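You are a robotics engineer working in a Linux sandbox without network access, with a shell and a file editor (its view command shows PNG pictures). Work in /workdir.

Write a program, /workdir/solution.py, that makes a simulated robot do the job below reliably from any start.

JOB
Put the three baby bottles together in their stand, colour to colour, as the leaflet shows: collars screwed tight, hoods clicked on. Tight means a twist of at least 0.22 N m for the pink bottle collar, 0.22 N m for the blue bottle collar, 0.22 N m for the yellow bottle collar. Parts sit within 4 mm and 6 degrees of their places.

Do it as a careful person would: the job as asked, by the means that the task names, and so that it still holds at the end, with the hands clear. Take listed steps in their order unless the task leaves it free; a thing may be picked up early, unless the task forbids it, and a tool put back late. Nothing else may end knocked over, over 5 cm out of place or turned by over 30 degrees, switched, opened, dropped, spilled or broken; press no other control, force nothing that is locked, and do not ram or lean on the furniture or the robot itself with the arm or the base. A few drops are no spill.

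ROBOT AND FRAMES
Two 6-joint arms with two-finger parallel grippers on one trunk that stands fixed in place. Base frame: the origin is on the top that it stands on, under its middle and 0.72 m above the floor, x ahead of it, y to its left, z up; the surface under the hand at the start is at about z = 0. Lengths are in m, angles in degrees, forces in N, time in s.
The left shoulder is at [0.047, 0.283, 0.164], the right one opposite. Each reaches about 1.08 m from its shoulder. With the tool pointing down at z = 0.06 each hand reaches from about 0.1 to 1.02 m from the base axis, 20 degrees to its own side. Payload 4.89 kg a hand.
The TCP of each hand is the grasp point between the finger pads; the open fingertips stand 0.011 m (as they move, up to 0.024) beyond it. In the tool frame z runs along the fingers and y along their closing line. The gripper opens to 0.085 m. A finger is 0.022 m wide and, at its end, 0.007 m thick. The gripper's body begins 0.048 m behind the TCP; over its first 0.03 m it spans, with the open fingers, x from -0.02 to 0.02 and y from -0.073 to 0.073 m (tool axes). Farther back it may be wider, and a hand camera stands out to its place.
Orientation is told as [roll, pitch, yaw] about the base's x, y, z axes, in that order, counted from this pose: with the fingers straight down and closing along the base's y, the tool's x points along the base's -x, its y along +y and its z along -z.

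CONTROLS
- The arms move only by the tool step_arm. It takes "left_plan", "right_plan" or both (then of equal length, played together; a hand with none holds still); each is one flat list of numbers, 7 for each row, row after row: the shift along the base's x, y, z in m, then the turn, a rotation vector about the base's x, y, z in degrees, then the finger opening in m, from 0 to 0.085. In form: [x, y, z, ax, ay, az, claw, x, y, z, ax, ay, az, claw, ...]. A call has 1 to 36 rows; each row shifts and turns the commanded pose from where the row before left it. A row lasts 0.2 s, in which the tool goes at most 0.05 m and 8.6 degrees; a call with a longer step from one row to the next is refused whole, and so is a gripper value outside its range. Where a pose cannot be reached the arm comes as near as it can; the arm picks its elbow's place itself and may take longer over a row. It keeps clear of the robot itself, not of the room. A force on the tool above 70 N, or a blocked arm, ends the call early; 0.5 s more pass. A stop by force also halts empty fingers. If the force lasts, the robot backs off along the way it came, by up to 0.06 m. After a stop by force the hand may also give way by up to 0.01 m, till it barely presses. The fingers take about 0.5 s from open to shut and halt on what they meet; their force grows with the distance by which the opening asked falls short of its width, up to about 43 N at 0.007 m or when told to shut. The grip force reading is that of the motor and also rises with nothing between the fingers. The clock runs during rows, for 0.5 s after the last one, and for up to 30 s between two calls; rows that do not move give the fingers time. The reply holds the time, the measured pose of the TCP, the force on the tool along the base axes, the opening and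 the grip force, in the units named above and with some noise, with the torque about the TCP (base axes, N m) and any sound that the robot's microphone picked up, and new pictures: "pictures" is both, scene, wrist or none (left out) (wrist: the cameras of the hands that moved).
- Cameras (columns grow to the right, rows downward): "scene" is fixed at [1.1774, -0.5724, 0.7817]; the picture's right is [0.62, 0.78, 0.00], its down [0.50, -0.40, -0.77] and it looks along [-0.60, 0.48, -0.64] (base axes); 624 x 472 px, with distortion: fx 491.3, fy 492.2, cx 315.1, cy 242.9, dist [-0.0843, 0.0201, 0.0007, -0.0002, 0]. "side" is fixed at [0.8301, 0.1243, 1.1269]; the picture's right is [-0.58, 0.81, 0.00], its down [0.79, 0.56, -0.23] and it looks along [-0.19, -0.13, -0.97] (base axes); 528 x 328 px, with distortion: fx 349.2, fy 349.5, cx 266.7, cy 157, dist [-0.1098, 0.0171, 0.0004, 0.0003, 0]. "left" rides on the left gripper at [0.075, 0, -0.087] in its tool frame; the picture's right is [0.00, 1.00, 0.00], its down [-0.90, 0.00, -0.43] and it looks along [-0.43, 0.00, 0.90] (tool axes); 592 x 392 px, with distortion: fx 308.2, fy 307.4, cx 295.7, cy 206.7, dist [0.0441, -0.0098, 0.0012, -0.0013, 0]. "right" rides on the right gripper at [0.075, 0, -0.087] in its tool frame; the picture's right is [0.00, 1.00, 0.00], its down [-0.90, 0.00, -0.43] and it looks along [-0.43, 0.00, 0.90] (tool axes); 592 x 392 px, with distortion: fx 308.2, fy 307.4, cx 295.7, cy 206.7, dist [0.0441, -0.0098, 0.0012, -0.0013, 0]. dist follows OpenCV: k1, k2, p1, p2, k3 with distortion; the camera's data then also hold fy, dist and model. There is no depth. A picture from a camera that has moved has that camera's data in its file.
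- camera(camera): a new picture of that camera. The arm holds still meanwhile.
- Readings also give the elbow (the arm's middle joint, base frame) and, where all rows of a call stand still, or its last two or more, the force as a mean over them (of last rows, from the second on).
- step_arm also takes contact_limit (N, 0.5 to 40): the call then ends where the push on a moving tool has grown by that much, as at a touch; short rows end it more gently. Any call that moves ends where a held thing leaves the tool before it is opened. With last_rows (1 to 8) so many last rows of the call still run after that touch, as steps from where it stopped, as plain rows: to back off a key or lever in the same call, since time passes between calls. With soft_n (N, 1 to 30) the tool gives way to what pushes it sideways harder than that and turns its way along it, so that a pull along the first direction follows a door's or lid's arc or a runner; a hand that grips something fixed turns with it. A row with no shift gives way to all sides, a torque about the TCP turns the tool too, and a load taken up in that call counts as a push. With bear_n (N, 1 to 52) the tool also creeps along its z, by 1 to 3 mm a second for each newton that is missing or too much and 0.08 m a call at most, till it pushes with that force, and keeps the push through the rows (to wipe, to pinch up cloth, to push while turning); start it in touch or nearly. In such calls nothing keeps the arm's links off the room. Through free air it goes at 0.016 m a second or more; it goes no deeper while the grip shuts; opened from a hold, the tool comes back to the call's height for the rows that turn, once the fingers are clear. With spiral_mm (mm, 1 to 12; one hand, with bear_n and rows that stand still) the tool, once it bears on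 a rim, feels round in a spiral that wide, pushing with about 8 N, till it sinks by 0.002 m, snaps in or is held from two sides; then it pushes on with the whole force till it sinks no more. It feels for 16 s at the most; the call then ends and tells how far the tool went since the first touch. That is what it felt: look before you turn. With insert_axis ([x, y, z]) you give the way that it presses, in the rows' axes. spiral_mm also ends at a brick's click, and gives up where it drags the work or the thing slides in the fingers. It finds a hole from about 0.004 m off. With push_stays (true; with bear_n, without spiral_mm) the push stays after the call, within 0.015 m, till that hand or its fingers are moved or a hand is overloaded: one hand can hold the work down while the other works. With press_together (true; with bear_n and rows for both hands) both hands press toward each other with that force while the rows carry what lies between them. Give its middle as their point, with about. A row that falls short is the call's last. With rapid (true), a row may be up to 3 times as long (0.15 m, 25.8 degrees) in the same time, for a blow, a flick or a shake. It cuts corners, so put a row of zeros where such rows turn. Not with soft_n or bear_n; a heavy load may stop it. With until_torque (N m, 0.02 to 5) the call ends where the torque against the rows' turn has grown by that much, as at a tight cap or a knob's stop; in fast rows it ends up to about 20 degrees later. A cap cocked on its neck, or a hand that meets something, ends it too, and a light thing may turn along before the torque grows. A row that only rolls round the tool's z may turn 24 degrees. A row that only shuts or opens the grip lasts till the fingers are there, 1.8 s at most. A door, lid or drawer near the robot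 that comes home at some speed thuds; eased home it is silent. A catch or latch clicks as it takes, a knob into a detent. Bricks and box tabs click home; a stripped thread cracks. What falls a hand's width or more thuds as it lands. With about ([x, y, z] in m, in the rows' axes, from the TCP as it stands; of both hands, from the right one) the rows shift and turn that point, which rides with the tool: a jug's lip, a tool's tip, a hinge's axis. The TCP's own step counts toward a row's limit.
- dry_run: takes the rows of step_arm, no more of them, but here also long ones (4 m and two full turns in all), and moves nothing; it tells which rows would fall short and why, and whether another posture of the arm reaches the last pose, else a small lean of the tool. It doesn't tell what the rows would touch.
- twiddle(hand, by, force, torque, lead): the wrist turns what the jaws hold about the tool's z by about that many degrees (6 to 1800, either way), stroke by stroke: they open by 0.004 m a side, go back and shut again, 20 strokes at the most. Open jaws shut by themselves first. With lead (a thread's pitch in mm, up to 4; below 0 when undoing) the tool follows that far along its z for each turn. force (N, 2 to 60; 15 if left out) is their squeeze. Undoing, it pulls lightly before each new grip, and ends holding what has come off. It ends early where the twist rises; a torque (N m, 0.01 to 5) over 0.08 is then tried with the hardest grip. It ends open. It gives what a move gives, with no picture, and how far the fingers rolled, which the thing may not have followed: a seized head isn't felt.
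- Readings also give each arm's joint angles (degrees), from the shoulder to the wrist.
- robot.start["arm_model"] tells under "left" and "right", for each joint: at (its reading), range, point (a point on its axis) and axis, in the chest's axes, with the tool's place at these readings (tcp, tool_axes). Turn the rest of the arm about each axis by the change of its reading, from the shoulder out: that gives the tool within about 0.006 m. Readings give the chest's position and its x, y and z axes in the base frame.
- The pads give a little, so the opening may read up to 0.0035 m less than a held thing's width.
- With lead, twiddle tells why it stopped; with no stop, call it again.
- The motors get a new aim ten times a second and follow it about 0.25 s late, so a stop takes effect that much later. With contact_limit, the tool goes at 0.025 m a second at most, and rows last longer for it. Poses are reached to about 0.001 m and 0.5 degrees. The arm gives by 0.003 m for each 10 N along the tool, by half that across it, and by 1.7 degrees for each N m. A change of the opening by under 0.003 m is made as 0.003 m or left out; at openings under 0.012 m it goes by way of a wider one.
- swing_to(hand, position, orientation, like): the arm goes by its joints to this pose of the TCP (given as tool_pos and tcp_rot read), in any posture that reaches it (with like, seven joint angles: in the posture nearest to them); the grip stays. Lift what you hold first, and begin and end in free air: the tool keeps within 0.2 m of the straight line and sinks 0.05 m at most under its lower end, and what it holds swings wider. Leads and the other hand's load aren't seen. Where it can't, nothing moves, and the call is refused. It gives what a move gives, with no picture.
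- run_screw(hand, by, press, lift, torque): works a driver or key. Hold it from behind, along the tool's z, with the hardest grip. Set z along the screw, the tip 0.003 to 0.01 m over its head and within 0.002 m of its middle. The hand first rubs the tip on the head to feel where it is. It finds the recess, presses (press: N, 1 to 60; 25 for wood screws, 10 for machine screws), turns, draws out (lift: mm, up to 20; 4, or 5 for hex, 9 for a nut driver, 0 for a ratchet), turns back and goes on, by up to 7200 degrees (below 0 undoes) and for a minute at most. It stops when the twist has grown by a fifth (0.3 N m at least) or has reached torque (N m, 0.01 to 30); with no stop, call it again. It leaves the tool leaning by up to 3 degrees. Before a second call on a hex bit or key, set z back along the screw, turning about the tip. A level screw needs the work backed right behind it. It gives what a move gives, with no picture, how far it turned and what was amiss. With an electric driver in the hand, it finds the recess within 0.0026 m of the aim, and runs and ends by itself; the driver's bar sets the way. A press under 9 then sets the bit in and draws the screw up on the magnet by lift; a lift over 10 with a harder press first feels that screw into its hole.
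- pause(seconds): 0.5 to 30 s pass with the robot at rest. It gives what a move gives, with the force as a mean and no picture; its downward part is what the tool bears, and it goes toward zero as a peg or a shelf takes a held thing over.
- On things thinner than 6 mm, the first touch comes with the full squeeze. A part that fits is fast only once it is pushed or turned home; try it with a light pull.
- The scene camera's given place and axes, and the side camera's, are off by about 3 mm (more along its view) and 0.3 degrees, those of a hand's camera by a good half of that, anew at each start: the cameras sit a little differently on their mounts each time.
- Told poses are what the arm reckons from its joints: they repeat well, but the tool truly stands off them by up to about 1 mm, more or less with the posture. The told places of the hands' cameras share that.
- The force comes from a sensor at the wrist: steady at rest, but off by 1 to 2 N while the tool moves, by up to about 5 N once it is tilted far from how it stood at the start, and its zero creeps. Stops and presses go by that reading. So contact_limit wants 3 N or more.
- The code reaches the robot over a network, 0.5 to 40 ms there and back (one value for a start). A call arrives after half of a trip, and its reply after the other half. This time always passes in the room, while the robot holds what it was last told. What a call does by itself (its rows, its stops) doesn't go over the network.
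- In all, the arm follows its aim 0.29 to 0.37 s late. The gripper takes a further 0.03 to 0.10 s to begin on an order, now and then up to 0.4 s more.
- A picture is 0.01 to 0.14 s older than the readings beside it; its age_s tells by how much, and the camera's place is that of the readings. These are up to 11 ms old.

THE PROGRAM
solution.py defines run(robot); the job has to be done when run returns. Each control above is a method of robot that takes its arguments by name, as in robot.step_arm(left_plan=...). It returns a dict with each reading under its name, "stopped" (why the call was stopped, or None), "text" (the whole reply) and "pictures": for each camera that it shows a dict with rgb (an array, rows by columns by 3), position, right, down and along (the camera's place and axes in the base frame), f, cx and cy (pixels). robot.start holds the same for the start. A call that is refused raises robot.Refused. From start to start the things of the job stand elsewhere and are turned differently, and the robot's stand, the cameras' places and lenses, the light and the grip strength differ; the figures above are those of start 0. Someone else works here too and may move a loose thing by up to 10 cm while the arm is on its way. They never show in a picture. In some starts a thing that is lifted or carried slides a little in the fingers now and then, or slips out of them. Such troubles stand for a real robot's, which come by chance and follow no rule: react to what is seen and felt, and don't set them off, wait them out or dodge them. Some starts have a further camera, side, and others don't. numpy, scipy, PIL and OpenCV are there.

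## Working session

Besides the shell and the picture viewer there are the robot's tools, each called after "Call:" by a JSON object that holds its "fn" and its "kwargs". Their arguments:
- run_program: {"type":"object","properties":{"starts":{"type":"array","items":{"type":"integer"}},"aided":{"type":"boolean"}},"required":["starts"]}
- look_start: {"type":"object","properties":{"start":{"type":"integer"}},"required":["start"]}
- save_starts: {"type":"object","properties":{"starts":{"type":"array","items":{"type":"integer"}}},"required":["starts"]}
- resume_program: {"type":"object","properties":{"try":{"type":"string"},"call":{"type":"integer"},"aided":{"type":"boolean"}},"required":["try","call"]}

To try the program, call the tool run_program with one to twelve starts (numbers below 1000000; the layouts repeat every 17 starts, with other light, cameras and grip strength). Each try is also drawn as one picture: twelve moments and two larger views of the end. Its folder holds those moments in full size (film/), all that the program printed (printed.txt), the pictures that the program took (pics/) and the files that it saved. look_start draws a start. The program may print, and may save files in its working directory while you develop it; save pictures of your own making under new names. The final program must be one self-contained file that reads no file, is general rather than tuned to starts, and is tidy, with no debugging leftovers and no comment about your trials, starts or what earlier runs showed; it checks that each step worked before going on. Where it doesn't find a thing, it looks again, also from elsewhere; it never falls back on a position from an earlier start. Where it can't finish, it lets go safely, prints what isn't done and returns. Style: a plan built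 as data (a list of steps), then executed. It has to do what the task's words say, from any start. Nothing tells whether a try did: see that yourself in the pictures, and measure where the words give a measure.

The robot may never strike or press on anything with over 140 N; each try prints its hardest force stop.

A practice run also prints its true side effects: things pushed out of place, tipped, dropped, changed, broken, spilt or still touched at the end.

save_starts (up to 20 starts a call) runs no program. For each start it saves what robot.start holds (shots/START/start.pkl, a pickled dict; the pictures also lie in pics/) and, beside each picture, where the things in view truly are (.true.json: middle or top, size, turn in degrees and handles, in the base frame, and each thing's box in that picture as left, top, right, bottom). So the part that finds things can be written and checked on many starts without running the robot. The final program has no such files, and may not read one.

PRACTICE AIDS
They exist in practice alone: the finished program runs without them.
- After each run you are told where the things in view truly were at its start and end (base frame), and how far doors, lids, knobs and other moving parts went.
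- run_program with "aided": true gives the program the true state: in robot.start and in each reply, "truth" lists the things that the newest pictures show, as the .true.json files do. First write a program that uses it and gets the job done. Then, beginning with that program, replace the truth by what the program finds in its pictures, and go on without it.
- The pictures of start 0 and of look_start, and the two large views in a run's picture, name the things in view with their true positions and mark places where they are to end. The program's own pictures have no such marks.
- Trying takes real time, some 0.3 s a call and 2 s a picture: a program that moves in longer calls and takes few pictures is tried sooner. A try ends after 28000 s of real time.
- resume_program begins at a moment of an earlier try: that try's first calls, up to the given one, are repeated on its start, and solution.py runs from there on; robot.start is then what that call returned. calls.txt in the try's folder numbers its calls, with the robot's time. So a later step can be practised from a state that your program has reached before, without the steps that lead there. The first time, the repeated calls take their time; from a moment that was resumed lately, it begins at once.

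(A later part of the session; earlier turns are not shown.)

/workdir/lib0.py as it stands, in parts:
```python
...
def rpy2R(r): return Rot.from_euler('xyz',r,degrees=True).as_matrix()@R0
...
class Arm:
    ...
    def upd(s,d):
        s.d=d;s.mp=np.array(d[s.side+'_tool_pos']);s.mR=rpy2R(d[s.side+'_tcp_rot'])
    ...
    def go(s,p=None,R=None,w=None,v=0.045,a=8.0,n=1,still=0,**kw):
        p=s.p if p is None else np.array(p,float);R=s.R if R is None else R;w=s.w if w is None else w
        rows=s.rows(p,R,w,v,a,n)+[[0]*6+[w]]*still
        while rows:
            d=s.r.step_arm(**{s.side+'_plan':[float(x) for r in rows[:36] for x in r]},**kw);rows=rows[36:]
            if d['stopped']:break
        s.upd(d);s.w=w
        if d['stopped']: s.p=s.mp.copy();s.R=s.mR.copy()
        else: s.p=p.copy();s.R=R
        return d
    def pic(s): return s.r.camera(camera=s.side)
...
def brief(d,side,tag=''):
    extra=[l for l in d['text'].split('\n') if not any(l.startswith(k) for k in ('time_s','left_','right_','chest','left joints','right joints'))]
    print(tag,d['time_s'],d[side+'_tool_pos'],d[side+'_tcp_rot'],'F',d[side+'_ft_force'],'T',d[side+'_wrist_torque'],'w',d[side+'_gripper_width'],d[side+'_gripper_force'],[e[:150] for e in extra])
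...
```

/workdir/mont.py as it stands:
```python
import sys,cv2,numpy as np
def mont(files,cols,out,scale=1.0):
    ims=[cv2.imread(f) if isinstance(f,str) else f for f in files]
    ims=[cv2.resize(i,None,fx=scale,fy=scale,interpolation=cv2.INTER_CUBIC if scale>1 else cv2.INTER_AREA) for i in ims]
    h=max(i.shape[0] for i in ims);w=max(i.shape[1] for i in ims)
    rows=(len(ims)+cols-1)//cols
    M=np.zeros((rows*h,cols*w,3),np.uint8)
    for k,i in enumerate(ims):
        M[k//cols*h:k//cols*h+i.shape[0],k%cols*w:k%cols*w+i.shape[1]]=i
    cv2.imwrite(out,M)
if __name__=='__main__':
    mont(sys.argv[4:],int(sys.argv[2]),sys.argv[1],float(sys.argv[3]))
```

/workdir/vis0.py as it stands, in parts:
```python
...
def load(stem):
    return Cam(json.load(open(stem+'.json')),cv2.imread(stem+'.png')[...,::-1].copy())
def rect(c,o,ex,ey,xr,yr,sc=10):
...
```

Call:
{"fn": "resume_program", "kwargs": {"try": "004_start5", "call": 59, "aided": true}}

```text
start 5: the program ran to its end; ended at 95 s after 10 calls; force stops 0; side effects: feeds collar2 is still touched; picture: runs/005_start5/film.png
truly, at the start (base frame, m): bottle stand middle [0.439, -0.03, 0.011], turned 82.0 degrees; pink feeding bottle middle [0.369, -0.215, 0.059], turned 133.0 degrees; vent tube middle [0.377, -0.385, 0.021], turned -17.0 degrees; bottle teat middle [0.584, -0.396, 0.027], turned 92.0 degrees; blue feeding bottle middle [0.566, -0.33, 0.059], turned 175.0 degrees; vent tube middle [0.491, -0.318, 0.05], turned 92.0 degrees; bottle teat middle [0.646, -0.384, 0.021], turned -151.0 degrees; yellow feeding bottle middle [0.391, -0.322, 0.059], turned 92.0 degrees; vent tube middle [0.513, -0.243, 0.021], turned -31.0 degrees; bottle teat middle [0.635, -0.184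, 0.021], turned -84.0 degrees; pink bottle collar middle [0.503, 0.401, 0.015], turned 52.0 degrees; pink bottle hood middle [0.351, 0.244, 0.027], turned -82.0 degrees; blue bottle collar middle [0.588, 0.374, 0.02], turned 49.0 degrees; blue bottle hood middle [0.47, 0.252, 0.031], turned -36.0 degrees; yellow bottle collar middle [0.609, 0.224, 0.02], turned 65.0 degrees; yellow bottle hood middle [0.415, 0.36, 0.031], turned -179.0 degrees
truly, at the end (base frame, m): bottle stand middle [0.439, -0.03, 0.011], turned 82.0 degrees; pink feeding bottle middle [0.369, -0.215, 0.059], turned 133.0 degrees; vent tube middle [0.377, -0.385, 0.021], turned -17.0 degrees; bottle teat middle [0.446, 0.056, 0.122], turned -156.0 degrees; blue feeding bottle middle [0.483, -0.363, 0.059], turned 174.0 degrees; vent tube middle [0.446, 0.056, 0.078], turned -159.0 degrees; bottle teat middle [0.646, -0.384, 0.021], turned -151.0 degrees; yellow feeding bottle middle [0.445, 0.056, 0.054], turned -159.0 degrees; vent tube middle [0.513, -0.243, 0.021], turned -31.0 degrees; bottle teat middle [0.635, -0.185, 0.021], turned -84.0 degrees; pink bottle collar middle [0.503, 0.401, 0.015], turned 52.0 degrees; pink bottle hood middle [0.351, 0.244, 0.027], turned -82.0 degrees; blue bottle collar middle [0.588, 0.374, 0.02], turned 49.0 degrees; blue bottle hood middle [0.47, 0.252, 0.031], turned -36.0 degrees; yellow bottle collar middle [0.445, 0.056, 0.105], turned -87.0 degrees; yellow bottle hood middle [0.415, 0.36, 0.031], turned -179.0 degrees
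)]
rot 86.0 [0.4454, 0.0553, 0.1198] [-0.2, 0.2, 47.4] F [-0.5, -0.9, 4.7] T [-0.02, 0.0, 0.01] w 0.0488 40.3 []
      [('le stand', [0.439, -0.03, 0.011], 82.0), ('tle teat', [0.446, 0.055, 0.122], -154.0), ('ent tube', [0.446, 0.055, 0.078], -156.0), ('g bottle', [0.445, 0.055, 0.054], -156.0), ('e collar', [0.445, 0.055, 0.106], 113.0)]
rot 88.1 [0.4458, 0.0553, 0.1194] [-0.1, 0.1, -2.3] F [-0.8, 0.2, 4.7] T [0.03, 0.09, 0.02] w 0.0488 40.1 []
      [('le stand', [0.439, -0.03, 0.011], 82.0), ('tle teat', [0.446, 0.055, 0.122], -154.0), ('ent tube', [0.446, 0.055, 0.078], -157.0), ('g bottle', [0.446, 0.055, 0.054], -157.0), ('e collar', [0.446, 0.055, 0.106], 63.0)]
rot 90.2 [0.4458, 0.0554, 0.1189] [-0.1, 0.1, -52.6] F [-1.5, 0.7, 5.1] T [0.02, 0.07, 0.04] w 0.0488 40.2 []
      [('le stand', [0.439, -0.03, 0.011], 82.0), ('tle teat', [0.447, 0.055, 0.122], -155.0), ('ent tube', [0.447, 0.055, 0.078], -157.0), ('g bottle', [0.446, 0.055, 0.054], -157.0), ('e collar', [0.446, 0.055, 0.105], 13.0)]
rot 92.3 [0.4459, 0.0555, 0.1184] [-0.1, 0.0, -102.6] F [-1.4, 0.2, 7.3] T [0.07, 0.12, 0.03] w 0.0488 40.1 []
      [('le stand', [0.439, -0.03, 0.011], 82.0), ('tle teat', [0.447, 0.055, 0.122], -156.0), ('ent tube', [0.447, 0.055, 0.078], -158.0), ('g bottle', [0.446, 0.055, 0.054], -158.0), ('e collar', [0.446, 0.055, 0.105], -37.0)]
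rot 94.4 [0.4457, 0.0559, 0.1181] [0.1, -0.1, -152.6] F [-0.2, -0.6, 4.2] T [-0.07, 0.0, 0.02] w 0.0488 40.0 []
      [('le stand', [0.439, -0.03, 0.011], 82.0), ('tle teat', [0.446, 0.055, 0.122], -156.0), ('ent tube', [0.446, 0.056, 0.078], -159.0), ('g bottle', [0.445, 0.056, 0.054], -159.0), ('e collar', [0.445, 0.056, 0.105], -87.0)]
time_s: 95.4
left_tool_pos: [0.4457, 0.0559, 0.1181]
left_tcp_rot: [0.1, -0.1, -152.6]
left_ft_force: [-0.2, -1.0, 4.4]
left_mean force: [-0.04, -0.83, 4.34]
left_wrist_torque: [-0.01, 0.02, 0.02]
left_gripper_width: 0.0488
left_gripper_force: 40.4
left_joint angles: [28.7, 12.0, 0.0, 112.1, 124.1, 89.9, -123.9]
left_elbow: [0.1341, 0.3721, 0.58]
right_tool_pos: [0.5001, -0.2999, 0.2505]
right_tcp_rot: [0.1, 0.1, 0.0]
right_ft_force: [-0.5, -0.2, 0.8]
right_mean force: [-0.48, -0.28, 0.87]
right_wrist_torque: [0.05, -0.06, -0.01]
right_gripper_width: 0.0508
right_gripper_force: 0.1
right_joint angles: [-1.9, -6.0, 0.0, 109.9, 103.8, 89.9, -1.8]
right_elbow: [0.0161, -0.4119, 0.587]
chest position: [-0.0002, -0.0, 0.1639]
chest axes: [[1.0, 0.0, 0.0001], [0.0, 1.0, 0.0], [-0.0001, 0.0, 1.0]]
```

```bash
cd /workdir; head -9 runs/005_start5/printed.txt | cut -c1-260 
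```

```text
rot 78.0 [0.4456, 0.054, 0.1207] [0.0, 0.0, 50.1] F [-0.5, 0.1, 7.2] T [0.05, 0.03, -0.02] w 0.0488 40.4 []
      [('le stand', [0.439, -0.03, 0.011], 82.0), ('tle teat', [0.445, 0.054, 0.122], 113.0), ('ent tube', [0.446, 0.053, 0.078], 110.0), ('g bottle', [0.445, 0.054, 0.054], 110.0), ('e collar', [0.445, 0.054, 0.107], 115.0)]
rot 80.0 [0.4451, 0.0538, 0.1207] [-0.1, 0.0, 100.2] F [-1.1, 0.3, 6.8] T [0.07, 0.06, -0.03] w 0.0488 40.5 []
      [('le stand', [0.439, -0.03, 0.011], 82.0), ('tle teat', [0.445, 0.053, 0.122], 163.0), ('ent tube', [0.446, 0.054, 0.078], 160.0), ('g bottle', [0.445, 0.054, 0.054], 161.0), ('e collar', [0.445, 0.054, 0.107], 166.0)]
rot 81.8 [0.446, 0.0549, 0.1207] [0.3, 0.3, 146.7] F [0.3, -1.9, 6.4] T [-0.05, -0.05, -0.09] w 0.0488 40.3 ['left hand out of reach, approached as far as the arm can: row 5 (row 5: joint 6 at its end (1 is at the shoulder); short by 0.0 m and 3.0 degrees)']
      [('le stand', [0.439, -0.03, 0.011], 82.0), ('tle teat', [0.446, 0.055, 0.123], -151.0), ('ent tube', [0.446, 0.055, 0.079], -153.0), ('g bottle', [0.446, 0.054, 0.054], -153.0), ('e collar', [0.446, 0.055, 0.107], -148.0)]
rot 83.9 [0.4455, 0.0554, 0.1203] [0.0, 0.4, 97.4] F [-1.6, -1.7, 7.1] T [-0.07, 0.04, 0.02] w 0.0488 40.3 []
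      [('le stand', [0.439, -0.03, 0.011], 82.0), ('tle teat', [0.446, 0.055, 0.123], -153.0), ('ent tube', [0.446, 0.055, 0.079], -155.0), ('g bottle', [0.445, 0.055, 0.054], -155.0), ('e collar', [0.445, 0.055, 0.107], 163.0)]
rot 86.0 [0.4454, 0.0553, 0.1198] [-0.2, 0.2, 47.4] F [-0.5, -0.9, 4.7] T [-0.02, 0.0, 0.01] w 0.0488 40.3 []
```

```bash
cd /workdir; cat lib0.py > solution.py; cat >> solution.py <<'E'
def run(robot):
    L=Arm(robot,'left');Rr=Arm(robot,'right');L.w=0.04
    def rot(deg,w=0.0,step=10,**kw):
        n=int(np.ceil(abs(deg)/step))
        d=robot.step_arm(left_plan=[0,0,0,0,0,deg/n,w]*n+[0,0,0,0,0,0,w]*2,pictures='wrist',**kw);brief(d,'left','rot')
        print('     ',[(t['name'][-5:],t['centre'][2],t['yaw']) for t in d['truth'] if abs(t['centre'][1]-0.02)<0.06 and t['name'][-4:] in ('tand','ttle','llar')])
    rot(1,0.06);rot(280,0.06,20);rot(-1,0.0);robot.pause(seconds=0.5)
    for i in range(6): rot(-45,bear_n=10)
    rot(1,0.06);rot(270,0.06,20);rot(-1,0.0);robot.pause(seconds=0.5)
    for f in (10,10,10,20,30,40,50): rot(-30,bear_n=f,step=5)
E
```

```text
(no output)
```

Call:
{"fn": "resume_program", "kwargs": {"try": "005_start5", "call": 69, "aided": true}}

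```text
start 5: the program ran to its end; ended at 140 s after 21 calls; force stops 0; side effects: feeds bottle2 is still touched; feeds collar2 is still touched; picture: runs/006_start5/film.png
truly, at the start (base frame, m): bottle stand middle [0.439, -0.03, 0.011], turned 82.0 degrees; pink feeding bottle middle [0.369, -0.215, 0.059], turned 133.0 degrees; vent tube middle [0.377, -0.385, 0.021], turned -17.0 degrees; bottle teat middle [0.584, -0.396, 0.027], turned 92.0 degrees; blue feeding bottle middle [0.566, -0.33, 0.059], turned 175.0 degrees; vent tube middle [0.491, -0.318, 0.05], turned 92.0 degrees; bottle teat middle [0.646, -0.384, 0.021], turned -151.0 degrees; yellow feeding bottle middle [0.391, -0.322, 0.059], turned 92.0 degrees; vent tube middle [0.513, -0.243, 0.021], turned -31.0 degrees; bottle teat middle [0.635, -0.184, 0.021], turned -84.0 degrees; pink bottle collar middle [0.503, 0.401, 0.015], turned 52.0 degrees; pink bottle hood middle [0.351, 0.244, 0.027], turned -82.0 degrees; blue bottle collar middle [0.588, 0.374, 0.02], turned 49.0 degrees; blue bottle hood middle [0.47, 0.252, 0.031], turned -36.0 degrees; yellow bottle collar middle [0.609, 0.224, 0.02], turned 65.0 degrees; yellow bottle hood middle [0.415, 0.36, 0.031], turned -179.0 degrees
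truly, at the end (base frame, m): bottle stand middle [0.439, -0.03, 0.011], turned 82.0 degrees; pink feeding bottle middle [0.369, -0.215, 0.059], turned 133.0 degrees; vent tube middle [0.377, -0.385, 0.021], turned -17.0 degrees; bottle teat middle [0.445, 0.056, 0.122], turned 29.0 degrees; blue feeding bottle middle [0.483, -0.363, 0.059], turned 174.0 degrees; vent tube middle [0.445, 0.056, 0.078], turned 27.0 degrees; bottle teat middle [0.646, -0.384, 0.021], turned -151.0 degrees; yellow feeding bottle middle [0.446, 0.056, 0.053], turned 28.0 degrees; vent tube middle [0.513, -0.243, 0.021], turned -31.0 degrees; bottle teat middle [0.635, -0.185, 0.021], turned -84.0 degrees; pink bottle collar middle [0.503, 0.401, 0.015], turned 52.0 degrees; pink bottle hood middle [0.351, 0.244, 0.027], turned -82.0 degrees; blue bottle collar middle [0.588, 0.374, 0.02], turned 49.0 degrees; blue bottle hood middle [0.47, 0.252, 0.031], turned -36.0 degrees; yellow bottle collar middle [0.446, 0.056, 0.102], turned 169.0 degrees; yellow bottle hood middle [0.415, 0.36, 0.031], turned -179.0 degrees
t 112.3 [0.4458, 0.0554, 0.1148] [-0.1, -0.2, -52.9] F [-1.2, 0.0, 11.8] T [0.04, 0.11, 0.02] w 0.0488 41.0 []
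      [('stand', 0.011, 82.0), ('ottle', 0.054, -161.0), ('ollar', 0.103, 92.0)]
rot 114.4 [0.4458, 0.0554, 0.1145] [0.0, -0.3, -97.8] F [-1.0, -0.5, 9.7] T [0.01, 0.02, 0.02] w 0.0488 40.7 []
      [('stand', 0.011, 82.0), ('ottle', 0.054, -161.0), ('ollar', 0.103, 47.0)]
rot 116.5 [0.4458, 0.0551, 0.1141] [0.0, -0.2, -143.0] F [-1.7, 0.6, 9.8] T [0.07, 0.14, 0.04] w 0.0488 41.1 []
      [('stand', 0.011, 82.0), ('ottle', 0.054, -162.0), ('ollar', 0.102, 2.0)]
rot 118.2 [0.4449, 0.0559, 0.1096] [0.0, -0.2, -141.9] F [0.2, -0.1, 0.3] T [-0.01, 0.04, -0.01] w 0.0605 0.0 []
      [('stand', 0.011, 82.0), ('ottle', 0.054, -162.0), ('ollar', 0.102, 2.0)]
rot 122.1 [0.4453, 0.0554, 0.1098] [0.1, 0.0, 128.0] F [-0.3, -0.1, 0.1] T [0.0, -0.01, 0.01] w 0.0605 0.0 []
      [('stand', 0.011, 82.0), ('ottle', 0.054, -162.0), ('ollar', 0.102, 2.0)]
rot 123.3 [0.4454, 0.0553, 0.1106] [0.0, 0.0, 127.0] F [-0.1, -0.1, 0.1] T [0.03, 0.03, 0.01] w 0.0483 40.8 []
      [('stand', 0.011, 82.0), ('ottle', 0.054, -163.0), ('ollar', 0.102, 1.0)]
rot 126.7 [0.4456, 0.0553, 0.1103] [0.1, 0.0, 97.2] F [-2.7, 1.5, 10.6] T [0.0, 0.15, 0.01] w 0.0483 41.2 []
      [('stand', 0.011, 82.0), ('ottle', 0.054, -176.0), ('ollar', 0.102, -29.0)]
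rot 128.9 [0.4458, 0.0554, 0.1102] [0.0, 0.2, 67.0] F [-0.9, 0.4, 7.5] T [-0.07, -0.08, 0.02] w 0.0483 40.8 []
      [('stand', 0.011, 82.0), ('ottle', 0.054, 155.0), ('ollar', 0.102, -59.0)]
rot 131.2 [0.4454, 0.0558, 0.1099] [-0.3, 0.1, 37.0] F [0.1, -0.1, 4.8] T [-0.13, -0.13, 0.01] w 0.0483 40.5 []
      [('stand', 0.011, 82.0), ('ottle', 0.054, 126.0), ('ollar', 0.102, -89.0)]
rot 133.5 [0.446, 0.0553, 0.1077] [0.0, -0.2, 7.2] F [-2.1, 1.6, 15.6] T [-0.12, -0.19, 0.09] w 0.0488 40.6 []
      [('stand', 0.011, 82.0), ('ottle', 0.054, 100.0), ('ollar', 0.102, -117.0)]
rot 135.8 [0.4466, 0.055, 0.0998] [0.1, -0.5, -23.0] F [-1.3, 0.5, 20.8] T [-0.05, -0.06, 0.01] w 0.0483 40.6 []
      [('stand', 0.011, 82.0), ('ottle', 0.054, 80.0), ('ollar', 0.102, -139.0)]
rot 138.1 [0.4471, 0.054, 0.0967] [-0.2, -0.4, -52.6] F [-5.0, 0.5, 41.1] T [0.03, 0.27, 0.13] w 0.0483 40.8 []
      [('stand', 0.011, 82.0), ('ottle', 0.054, 57.0), ('ollar', 0.102, -162.0)]
rot 140.4 [0.4464, 0.0534, 0.0965] [-0.1, -0.3, -82.5] F [-8.7, 0.0, 51.0] T [0.08, 0.54, 0.25] w 0.0483 40.9 []
      [('stand', 0.011, 82.0), ('ottle', 0.053, 28.0), ('ollar', 0.102, 169.0)]
```

```bash
cd /workdir
cat lib0.py > solution.py; cat >> solution.py <<'E'
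def run(robot):
    L=Arm(robot,'left');Rr=Arm(robot,'right');L.w=0.04
    def st(d): print('     ',[(t['name'][-5:],t['centre'],t['yaw']) for t in d['truth'] if abs(t['centre'][1]-0.02)<0.06 and t['name'][-4:] in ('tand','ttle','llar')])
    def rot(deg,w=0.0,step=10,pictures='none',**kw):
        n=int(np.ceil(abs(deg)/step))
        d=robot.step_arm(left_plan=[0,0,0,0,0,deg/n,w]*n+[0,0,0,0,0,0,w]*2,pictures=pictures,**kw);brief(d,'left','rot')
        if pictures!='none':st(d)
        return d
    rot(1,0.06);rot(280,0.06,20);rot(-1,0.0);robot.pause(seconds=0.5)
    rot(-270,bear_n=6,step=15,pictures='wrist')
    rot(1,0.06);d=rot(155,0.06,20);L.upd(d);L.p=L.mp.copy();L.R=L.mR.copy();L.w=0.06
    S=np.array([0.4455,0.0555,0.052])
    L.go([S[0],S[1],0.116])
    R=rpy2R([0,70,-8])
    Rr.go([0.6,-0.1,0.2],R,w=0.07)
    brief(Rr.go(S-R[:,2]*0.16+[0,0,0.05]),'right');Rr.pic()
    brief(Rr.go(S-R[:,2]*0.08),'right');Rr.pic()
    brief(Rr.go(S-R[:,2]*0.008,v=0.01),'right');Rr.pic();robot.camera(camera='scene')
    print(Rr.d['right_joint angles'],Rr.d['right_elbow'])
    brief(Rr.go(w=0.0),'right');rot(-1,0.0);robot.pause(seconds=0.5)
    for i in range(12):
        d=rot(-5,step=2.5,pictures='wrist' if i%3==2 else 'none');print('      R',d['right_ft_force'],d['right_wrist_torque'])
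E
```

```text
(no output)
```

Call:
{"fn": "resume_program", "kwargs": {"try": "005_start5", "call": 69, "aided": true}}

```text
start 5: the program ran to its end; ended at 143 s after 31 calls; force stops 0; side effects: feeds collar2 is still touched; picture: runs/007_start5/film.png
truly, at the start (base frame, m): bottle stand middle [0.439, -0.03, 0.011], turned 82.0 degrees; pink feeding bottle middle [0.369, -0.215, 0.059], turned 133.0 degrees; vent tube middle [0.377, -0.385, 0.021], turned -17.0 degrees; bottle teat middle [0.584, -0.396, 0.027], turned 92.0 degrees; blue feeding bottle middle [0.566, -0.33, 0.059], turned 175.0 degrees; vent tube middle [0.491, -0.318, 0.05], turned 92.0 degrees; bottle teat middle [0.646, -0.384, 0.021], turned -151.0 degrees; yellow feeding bottle middle [0.391, -0.322, 0.059], turned 92.0 degrees; vent tube middle [0.513, -0.243, 0.021], turned -31.0 degrees; bottle teat middle [0.635, -0.184, 0.021], turned -84.0 degrees; pink bottle collar middle [0.503, 0.401, 0.015], turned 52.0 degrees; pink bottle hood middle [0.351, 0.244, 0.027], turned -82.0 degrees; blue bottle collar middle [0.588, 0.374, 0.02], turned 49.0 degrees; blue bottle hood middle [0.47, 0.252, 0.031], turned -36.0 degrees; yellow bottle collar middle [0.609, 0.224, 0.02], turned 65.0 degrees; yellow bottle hood middle [0.415, 0.36, 0.031], turned -179.0 degrees
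truly, at the end (base frame, m): bottle stand middle [0.439, -0.03, 0.011], turned 82.0 degrees; pink feeding bottle middle [0.369, -0.215, 0.059], turned 133.0 degrees; vent tube middle [0.377, -0.385, 0.021], turned -17.0 degrees; bottle teat middle [0.445, 0.056, 0.123], turned 129.0 degrees; blue feeding bottle middle [0.483, -0.363, 0.059], turned 174.0 degrees; vent tube middle [0.445, 0.056, 0.079], turned 127.0 degrees; bottle teat middle [0.646, -0.384, 0.021], turned -151.0 degrees; yellow feeding bottle middle [0.444, 0.056, 0.054], turned 128.0 degrees; vent tube middle [0.513, -0.243, 0.021], turned -31.0 degrees; bottle teat middle [0.635, -0.185, 0.021], turned -84.0 degrees; pink bottle collar middle [0.503, 0.401, 0.015], turned 52.0 degrees; pink bottle hood middle [0.351, 0.244, 0.027], turned -82.0 degrees; blue bottle collar middle [0.588, 0.374, 0.02], turned 49.0 degrees; blue bottle hood middle [0.47, 0.252, 0.031], turned -36.0 degrees; yellow bottle collar middle [0.445, 0.056, 0.103], turned -66.0 degrees; yellow bottle hood middle [0.415, 0.36, 0.031], turned -179.0 degrees
, 0.0554, 0.116] [0.0, 0.0, 12.1] F [-0.2, -0.3, 0.0] T [0.04, -0.02, 0.0] w 0.0481 40.5 []
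rot 126.7 [0.4456, 0.0554, 0.116] [0.1, 0.1, 7.2] F [-0.1, -0.1, 0.2] T [0.09, 0.06, -0.01] w 0.0481 41.0 []
      R [0.0, -1.5, -0.9] [0.1, -0.02, -0.26]
rot 128.1 [0.4456, 0.0555, 0.1157] [0.2, 0.2, 2.3] F [-0.2, 0.4, 0.3] T [0.03, 0.02, 0.01] w 0.0481 41.2 []
      R [0.1, -1.5, -0.8] [0.09, -0.02, -0.26]
rot 129.6 [0.4455, 0.0555, 0.1157] [0.1, 0.1, -3.0] F [-0.4, 0.0, 0.3] T [0.03, 0.0, 0.02] w 0.0481 40.6 []
      [('stand', [0.439, -0.03, 0.011], 82.0), ('ottle', [0.444, 0.055, 0.054], 172.0), ('ollar', [0.444, 0.056, 0.103], -21.0)]
      R [0.0, -1.4, -0.8] [0.09, -0.03, -0.25]
rot 131.1 [0.4454, 0.0556, 0.1157] [0.2, 0.1, -7.9] F [-0.1, 0.2, -0.1] T [0.03, 0.03, -0.01] w 0.0481 40.7 []
      R [-0.1, -1.7, -0.7] [0.1, -0.04, -0.29]
rot 132.6 [0.4454, 0.0556, 0.1157] [0.1, 0.1, -12.7] F [0.1, -0.3, -0.3] T [-0.02, 0.04, 0.0] w 0.0481 40.5 []
      R [-0.1, -1.5, -0.6] [0.09, -0.05, -0.26]
rot 134.1 [0.4453, 0.0554, 0.1157] [0.0, 0.1, -18.1] F [-0.1, 0.1, 0.2] T [-0.06, 0.02, 0.02] w 0.0481 40.8 []
      [('stand', [0.439, -0.03, 0.011], 82.0), ('ottle', [0.444, 0.056, 0.054], 157.0), ('ollar', [0.444, 0.056, 0.103], -36.0)]
      R [-0.1, -1.5, -0.9] [0.09, -0.02, -0.25]
rot 135.5 [0.4452, 0.0553, 0.1157] [0.0, 0.1, -23.0] F [-0.4, -0.1, 0.2] T [-0.03, 0.0, 0.01] w 0.0481 40.5 []
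      R [-0.2, -1.4, -0.7] [0.09, -0.05, -0.26]
rot 137.0 [0.4457, 0.0558, 0.1158] [-0.3, 0.1, -27.8] F [-0.4, -0.6, 0.4] T [0.0, 0.05, 0.02] w 0.0481 40.4 []
      R [-0.2, -1.4, -0.8] [0.09, -0.04, -0.25]
rot 138.5 [0.4454, 0.0554, 0.1157] [0.0, 0.1, -32.8] F [-0.1, -0.5, 0.1] T [0.01, 0.13, 0.01] w 0.0481 40.8 []
      [('stand', [0.439, -0.03, 0.011], 82.0), ('ottle', [0.444, 0.056, 0.054], 142.0), ('ollar', [0.444, 0.056, 0.103], -51.0)]
      R [-0.1, -1.5, -0.7] [0.09, -0.05, -0.26]
rot 140.0 [0.4453, 0.0554, 0.1158] [-0.1, 0.1, -37.8] F [-0.3, 0.3, 0.1] T [-0.07, -0.04, 0.0] w 0.0481 41.0 []
      R [0.0, -1.4, -0.9] [0.1, -0.01, -0.25]
rot 141.5 [0.4457, 0.0556, 0.1158] [-0.2, 0.0, -42.9] F [-0.1, -0.3, 0.2] T [-0.03, 0.0, 0.0] w 0.0481 40.3 []
      R [0.0, -1.5, -0.8] [0.1, -0.03, -0.26]
rot 142.9 [0.4456, 0.0554, 0.1158] [-0.2, 0.0, -47.7] F [0.1, -0.3, 0.1] T [-0.02, 0.06, 0.02] w 0.0481 40.7 []
      [('stand', [0.439, -0.03, 0.011], 82.0), ('ottle', [0.444, 0.056, 0.054], 128.0), ('ollar', [0.445, 0.056, 0.103], -66.0)]
      R [0.1, -1.3, -0.8] [0.09, -0.02, -0.24]
```

```bash
cd /workdir; head -16 runs/007_start5/printed.txt | cut -c1-330; python3 mont.py v/a.png 2 1.5 $(ls runs/007_start5/pics/*{right,scene}.png | grep -v 000_ | tail -4); ls runs/007_start5/pics/*.png | xargs -n1 basename | tr '\n' ' '
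```

```text
rot 97.1 [0.4456, 0.0557, 0.1159] [0.1, -0.1, -152.0] F [0.2, -0.2, 0.0] T [0.05, 0.04, 0.02] w 0.0605 0.1 []
rot 101.0 [0.4456, 0.0557, 0.1158] [0.1, -0.1, 127.9] F [-0.2, -0.1, 0.4] T [0.02, 0.01, 0.03] w 0.0605 0.1 []
rot 102.2 [0.4455, 0.0557, 0.1161] [0.0, -0.1, 126.9] F [-0.3, 0.4, 0.5] T [-0.02, 0.01, 0.02] w 0.0488 40.0 []
rot 107.9 [0.4455, 0.055, 0.1139] [-0.1, 0.0, -143.0] F [-0.5, -0.3, 5.0] T [0.01, 0.01, 0.01] w 0.0488 40.8 []
      [('stand', [0.439, -0.03, 0.011], 82.0), ('ottle', [0.446, 0.055, 0.054], -165.0), ('ollar', [0.446, 0.055, 0.102], 2.0)]
rot 109.6 [0.445, 0.0556, 0.1119] [-0.2, 0.0, -141.9] F [0.2, 0.2, 0.3] T [-0.02, 0.06, 0.0] w 0.0605 0.1 []
rot 112.3 [0.445, 0.0556, 0.1117] [-0.1, 0.0, 13.0] F [0.1, -0.1, 0.3] T [0.03, 0.04, 0.02] w 0.0605 0.1 []
 117.0 [0.5948, -0.0224, 0.1751] [-0.5, 69.8, -8.5] F [0.0, -1.6, -0.2] T [0.08, -0.09, -0.27] w 0.0708 0.0 ['right hand out of reach, approached as far as the arm can: row 3 (row 3: joint 3 at its end (1 is at the shoulder); short by 0.024 m and 0.0 degrees)']
 118.4 [0.5203, -0.0122, 0.097] [-0.5, 70.1, -8.5] F [0.1, -1.0, -0.1] T [0.07, -0.12, -0.18] w 0.0704 0.0 []
 120.7 [0.4555, -0.0028, 0.0734] [0.2, 70.0, -8.1] F [3.0, -3.1, 2.6] T [0.23, -0.12, -0.43] w 0.0715 0.5 []
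[21.2, 51.2, 0.0, 66.4, 50.3, 62.4, 10.9] [0.366, -0.2941, 0.43]
 122.2 [0.4536, -0.0026, 0.0726] [0.3, 70.0, -7.6] F [0.1, -1.7, -0.7] T [0.1, -0.03, -0.28] w 0.0 30.2 []
rot 124.2 [0.4458, 0.0554, 0.116] [0.0, 0.0, 12.1] F [-0.2, -0.3, 0.0] T [0.04, -0.02, 0.0] w 0.0481 40.5 []
rot 126.7 [0.4456, 0.0554, 0.116] [0.1, 0.1, 7.2] F [-0.1, -0.1, 0.2] T [0.09, 0.06, -0.01] w 0.0481 41.0 []
      R [0.0, -1.5, -0.9] [0.1, -0.02, -0.26]
rot 128.1 [0.4456, 0.0555, 0.1157] [0.2, 0.2, 2.3] F [-0.2, 0.4, 0.3] T [0.03, 0.02, 0.01] w 0.0481 41.2 []
095_left.png 103_right.png 105_right.png 107_right.png 108_scene.png 115_left.png 118_left.png 122_left.png 125_left.png 
```

View /workdir/v/a.png

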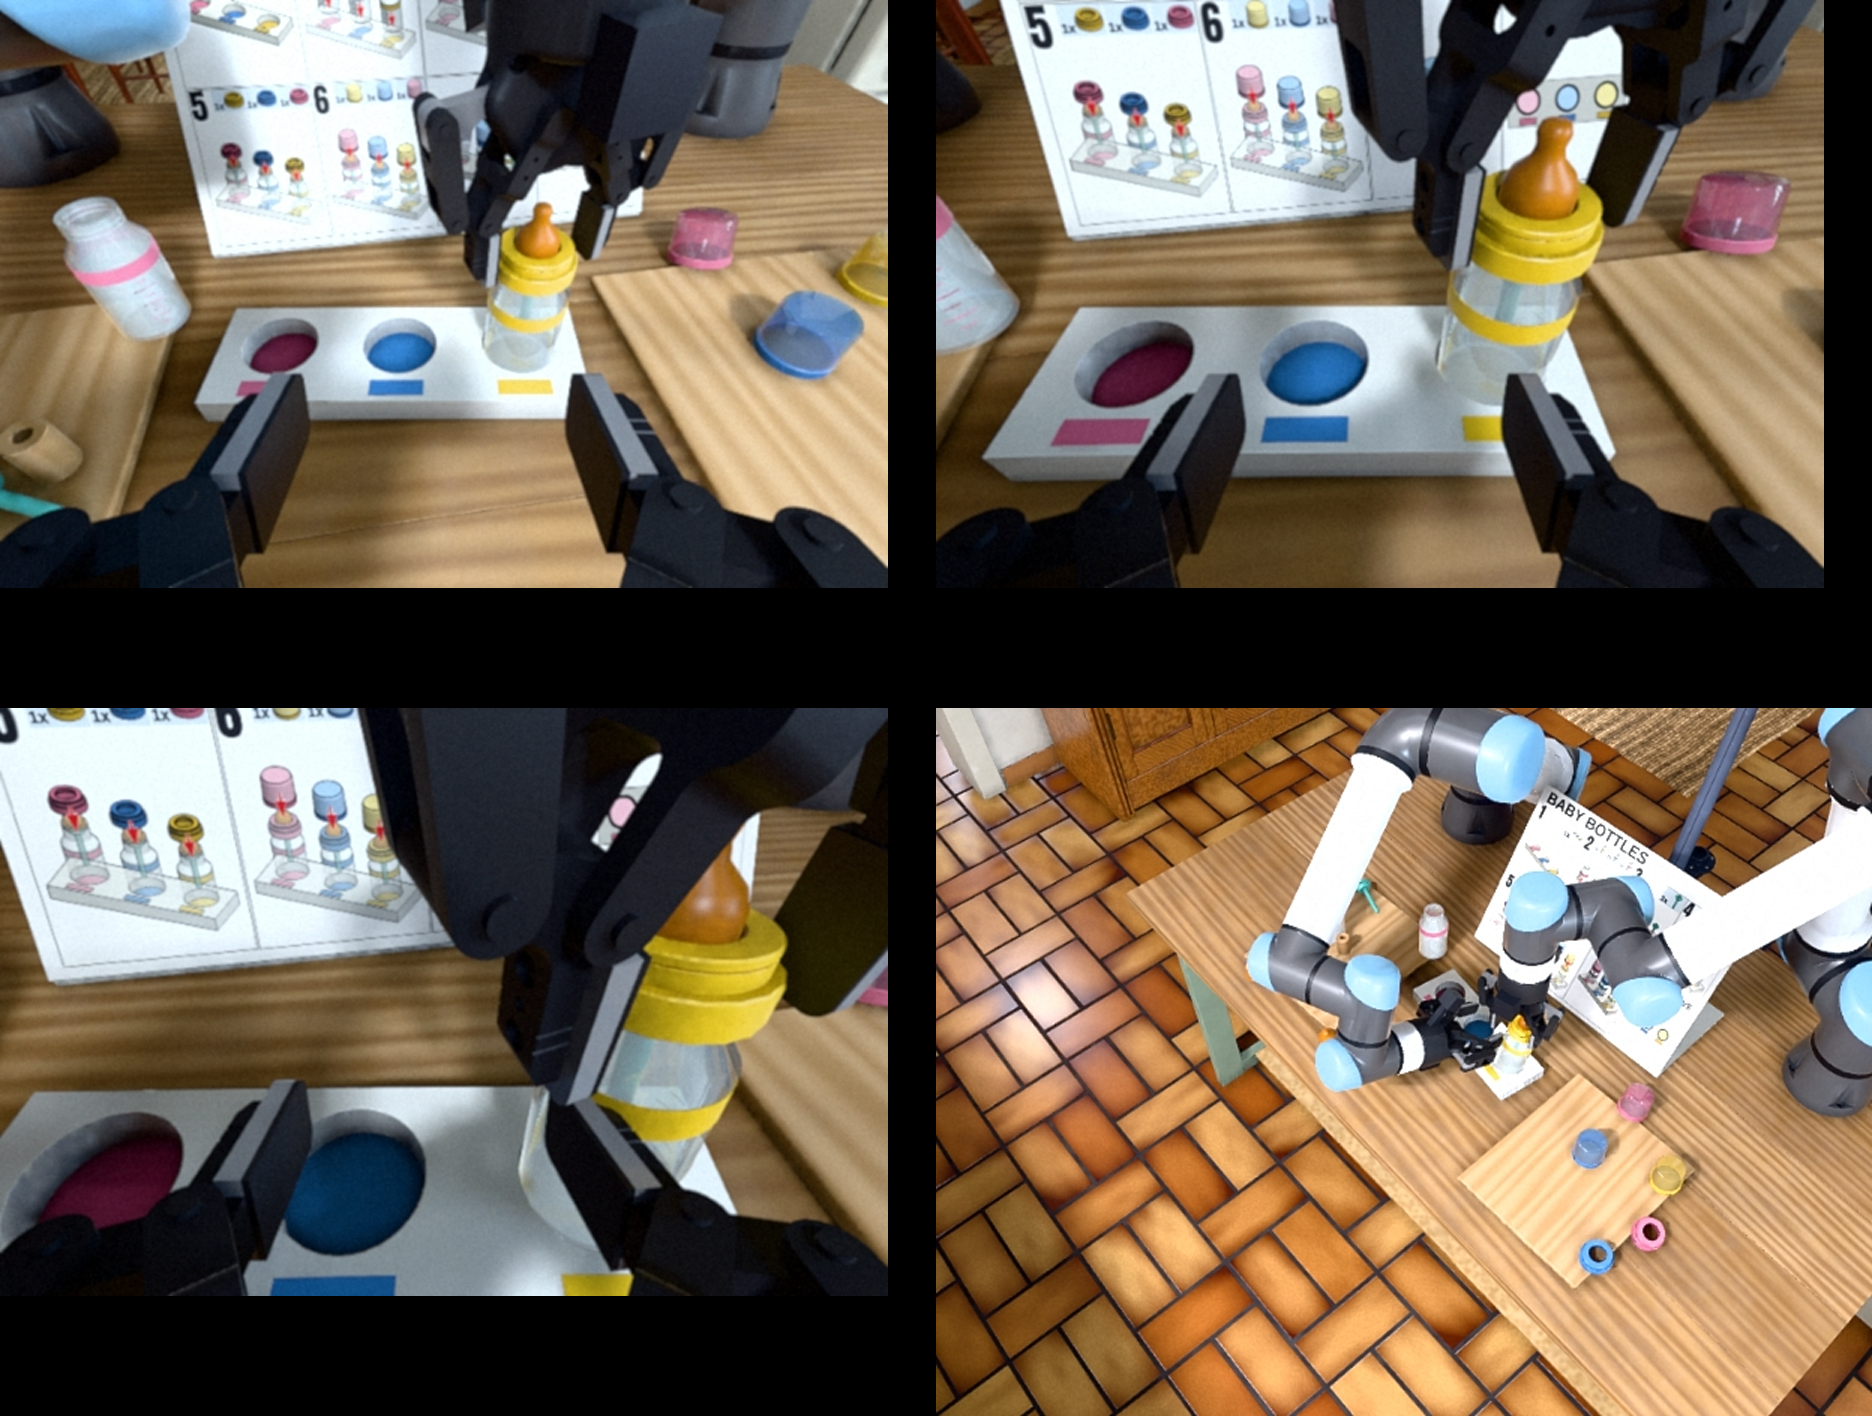

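```bash
cd /workdir; python3 - <<'E'
s=open('lib0.py').read()
s=s.replace("if d['stopped']: s.p","if 'out of reach' in d['text']: print('SHORT',[l for l in d['text'].split('\\n') if 'out of reach' in l])\n        if d['stopped'] or 'out of reach' in d['text']: s.p")
open('lib0.py','w').write(s)
E
cat lib0.py > solution.py; cat >> solution.py <<'E'
def run(robot):
    L=Arm(robot,'left');Rr=Arm(robot,'right')
    L.go([0.55,0.2,0.22],rpy2R([0,0,0]))
    Rr.go([0.55,-0.3,0.3],rpy2R([0,0,-90]))
    Rr.go([0.55,-0.06,0.24],Rot.from_euler('x',115,degrees=True).as_matrix()@rpy2R([0,0,-90]))
    Rr.go([0.55,-0.0,0.27]);print(Rr.d['text'])
    for yaw,w in ((0,0.085),(0,0.05),(0,0.011),(90,0.05),(45,0.05),(-90,0.05),(-170,0.05)):
        L.go(R=rpy2R([0,0,yaw]),w=w,still=3);d=Rr.pic();print(yaw,d['left_tool_pos'],d['left_tcp_rot'],d['left_gripper_width'])
E
```

```text
(no output)
```

Call:
{"fn": "run_program", "kwargs": {"starts": [5]}}

```text
start 5: the program crashed; ended at 11 s after 6 calls; force stops 0; side effects: feeds leaflet is still touched; picture: runs/008_start5/film.png
truly, at the start (base frame, m): bottle stand middle [0.439, -0.03, 0.011], turned 82.0 degrees; pink feeding bottle middle [0.369, -0.215, 0.059], turned 133.0 degrees; vent tube middle [0.377, -0.385, 0.021], turned -17.0 degrees; bottle teat middle [0.584, -0.396, 0.027], turned 92.0 degrees; blue feeding bottle middle [0.566, -0.33, 0.059], turned 175.0 degrees; vent tube middle [0.491, -0.318, 0.05], turned 92.0 degrees; bottle teat middle [0.646, -0.384, 0.021], turned -151.0 degrees; yellow feeding bottle middle [0.391, -0.322, 0.059], turned 92.0 degrees; vent tube middle [0.513, -0.243, 0.021], turned -31.0 degrees; bottle teat middle [0.635, -0.184, 0.021], turned -84.0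 degrees; pink bottle collar middle [0.503, 0.401, 0.015], turned 52.0 degrees; pink bottle hood middle [0.351, 0.244, 0.027], turned -82.0 degrees; blue bottle collar middle [0.588, 0.374, 0.02], turned 49.0 degrees; blue bottle hood middle [0.47, 0.252, 0.031], turned -36.0 degrees; yellow bottle collar middle [0.609, 0.224, 0.02], turned 65.0 degrees; yellow bottle hood middle [0.415, 0.36, 0.031], turned -179.0 degrees
truly, at the end (base frame, m): bottle stand middle [0.439, -0.03, 0.011], turned 82.0 degrees; pink feeding bottle middle [0.369, -0.215, 0.059], turned 133.0 degrees; vent tube middle [0.377, -0.385, 0.021], turned -17.0 degrees; bottle teat middle [0.584, -0.396, 0.027], turned 92.0 degrees; blue feeding bottle middle [0.567, -0.329, 0.059], turned 176.0 degrees; vent tube middle [0.491, -0.318, 0.05], turned 92.0 degrees; bottle teat middle [0.646, -0.384, 0.021], turned -151.0 degrees; yellow feeding bottle middle [0.391, -0.322, 0.059], turned 92.0 degrees; vent tube middle [0.513, -0.243, 0.021], turned -31.0 degrees; bottle teat middle [0.635, -0.184, 0.021], turned -84.0 degrees; pink bottle collar middle [0.503, 0.401, 0.015], turned 52.0 degrees; pink bottle hood middle [0.351, 0.244, 0.027], turned -82.0 degrees; blue bottle collar middle [0.588, 0.374, 0.02], turned 49.0 degrees; blue bottle hood middle [0.47, 0.252, 0.031], turned -36.0 degrees; yellow bottle collar middle [0.609, 0.224, 0.02], turned 65.0 degrees; yellow bottle hood middle [0.415, 0.36, 0.031], turned -179.0 degrees
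time_s: 9.4
left_tool_pos: [0.5495, 0.1994, 0.2204]
left_tcp_rot: [0.0, 0.0, 0.0]
left_ft_force: [0.2, 0.0, 0.0]
left_wrist_torque: [-0.01, 0.02, 0.01]
left_gripper_width: 0.0851
left_gripper_force: 0.2
left_joint angles: [9.8, 6.5, 0.0, 101.9, 108.4, 90.0, 9.8]
left_elbow: [0.106, 0.4049, 0.586]
right_tool_pos: [0.5494, 0.0001, 0.2695]
right_tcp_rot: [-178.8, 69.3, 91.4]
right_ft_force: [-2.3, 3.1, -2.1]
right_wrist_torque: [0.44, 0.01, -0.33]
right_gripper_width: 0.0851
right_gripper_force: 0.1
right_joint angles: [6.8, 50.8, 0.0, 84.4, -61.8, 21.6, -107.8]
right_elbow: [0.3858, -0.3739, 0.4329]
right joints allow a turn about the tool's z of: [280.0, -60.0]
the right wrist leant on something, up to 14 N
chest position: [-0.0002, -0.0, 0.1639]
chest axes: [[1.0, 0.0001, 0.0], [-0.0001, 1.0, 0.0], [0.0, 0.0, 1.0]]
stops so far: 1
Traceback (most recent call last):
  File "solution.py", line 45, in run
    L.go(R=rpy2R([0,0,yaw]),w=w,still=3);d=Rr.pic();print(yaw,d['left_tool_pos'],d['left_tcp_rot'],d['left_gripper_width'])
                                                              ~^^^^^^^^^^^^^^^^^
KeyError: 'left_tool_pos'
```

```bash
cd /workdir; cat lib0.py > solution.py; cat >> solution.py <<'E'
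def run(robot):
    L=Arm(robot,'left');Rr=Arm(robot,'right')
    L.go([0.62,0.2,0.22],rpy2R([0,0,0]))
    Rr.go([0.62,-0.2,0.35],rpy2R([0,0,90]))
    Rr.go([0.62,0.03,0.36],rpy2R([0,-50,90]));print(Rr.d['right_joint angles'])
    out=[]
    for yaw,w in ((0,0.085),(0,0.05),(90,0.085),(90,0.05),(90,0.011),(-90,0.05),(-170,0.05)):
        d=L.go(R=rpy2R([0,0,yaw]),w=w,still=3);Rr.pic();out.append([d['left_tool_pos'],d['left_tcp_rot'],d['left_gripper_width']])
    json.dump(out,open('hand.json','w'))
E
```

```text
(no output)
```

Call:
{"fn": "run_program", "kwargs": {"starts": [5], "aided": true}}

```text
start 5: the program ran to its end; ended at 26 s after 17 calls; force stops 0; side effects: none; picture: runs/009_start5/film.png
truly, at the start (base frame, m): bottle stand middle [0.439, -0.03, 0.011], turned 82.0 degrees; pink feeding bottle middle [0.369, -0.215, 0.059], turned 133.0 degrees; vent tube middle [0.377, -0.385, 0.021], turned -17.0 degrees; bottle teat middle [0.584, -0.396, 0.027], turned 92.0 degrees; blue feeding bottle middle [0.566, -0.33, 0.059], turned 175.0 degrees; vent tube middle [0.491, -0.318, 0.05], turned 92.0 degrees; bottle teat middle [0.646, -0.384, 0.021], turned -151.0 degrees; yellow feeding bottle middle [0.391, -0.322, 0.059], turned 92.0 degrees; vent tube middle [0.513, -0.243, 0.021], turned -31.0 degrees; bottle teat middle [0.635, -0.184, 0.021], turned -84.0 degrees; pink bottle collar middle [0.503, 0.401, 0.015], turned 52.0 degrees; pink bottle hood middle [0.351, 0.244, 0.027], turned -82.0 degrees; blue bottle collar middle [0.588, 0.374, 0.02], turned 49.0 degrees; blue bottle hood middle [0.47, 0.252, 0.031], turned -36.0 degrees; yellow bottle collar middle [0.609, 0.224, 0.02], turned 65.0 degrees; yellow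 bottle hood middle [0.415, 0.36, 0.031], turned -179.0 degrees
truly, at the end (base frame, m): bottle stand middle [0.439, -0.03, 0.011], turned 82.0 degrees; pink feeding bottle middle [0.369, -0.215, 0.059], turned 133.0 degrees; vent tube middle [0.377, -0.385, 0.021], turned -17.0 degrees; bottle teat middle [0.584, -0.396, 0.027], turned 92.0 degrees; blue feeding bottle middle [0.566, -0.33, 0.059], turned 175.0 degrees; vent tube middle [0.491, -0.318, 0.05], turned 92.0 degrees; bottle teat middle [0.646, -0.384, 0.021], turned -151.0 degrees; yellow feeding bottle middle [0.391, -0.322, 0.059], turned 92.0 degrees; vent tube middle [0.513, -0.243, 0.021], turned -31.0 degrees; bottle teat middle [0.635, -0.184, 0.021], turned -84.0 degrees; pink bottle collar middle [0.503, 0.401, 0.015], turned 52.0 degrees; pink bottle hood middle [0.351, 0.244, 0.027], turned -82.0 degrees; blue bottle collar middle [0.588, 0.374, 0.02], turned 49.0 degrees; blue bottle hood middle [0.47, 0.252, 0.031], turned -36.0 degrees; yellow bottle collar middle [0.609, 0.224, 0.02], turned 65.0 degrees; yellow bottle hood middle [0.415, 0.36, 0.031], turned -179.0 degrees
[12.8, 17.0, 0.0, 84.5, 116.0, 41.9, -71.0]
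```

```bash
cd /workdir; ls runs/009_start5 hand.json; python3 - <<'E'
from vis0 import *;from mont import mont;import glob
fs=[f[:-4] for f in sorted(glob.glob('runs/009_start5/pics/*_right.png'))[1:]]
ims=[rect(load(f),[0.62,0.2,0.22],[1,0,0],[0,0,1],(-110,110),(-30,190),2.8) for f in fs]
mont([ims[i] for i in (0,1,2,3,4,5)],3,'v/a.png')
E
```

```text
runs/009_start5:
calls.txt
film
film.png
hand.json
pics
printed.txt
solution.pyls: cannot access 'hand.json': No such file or directory
```

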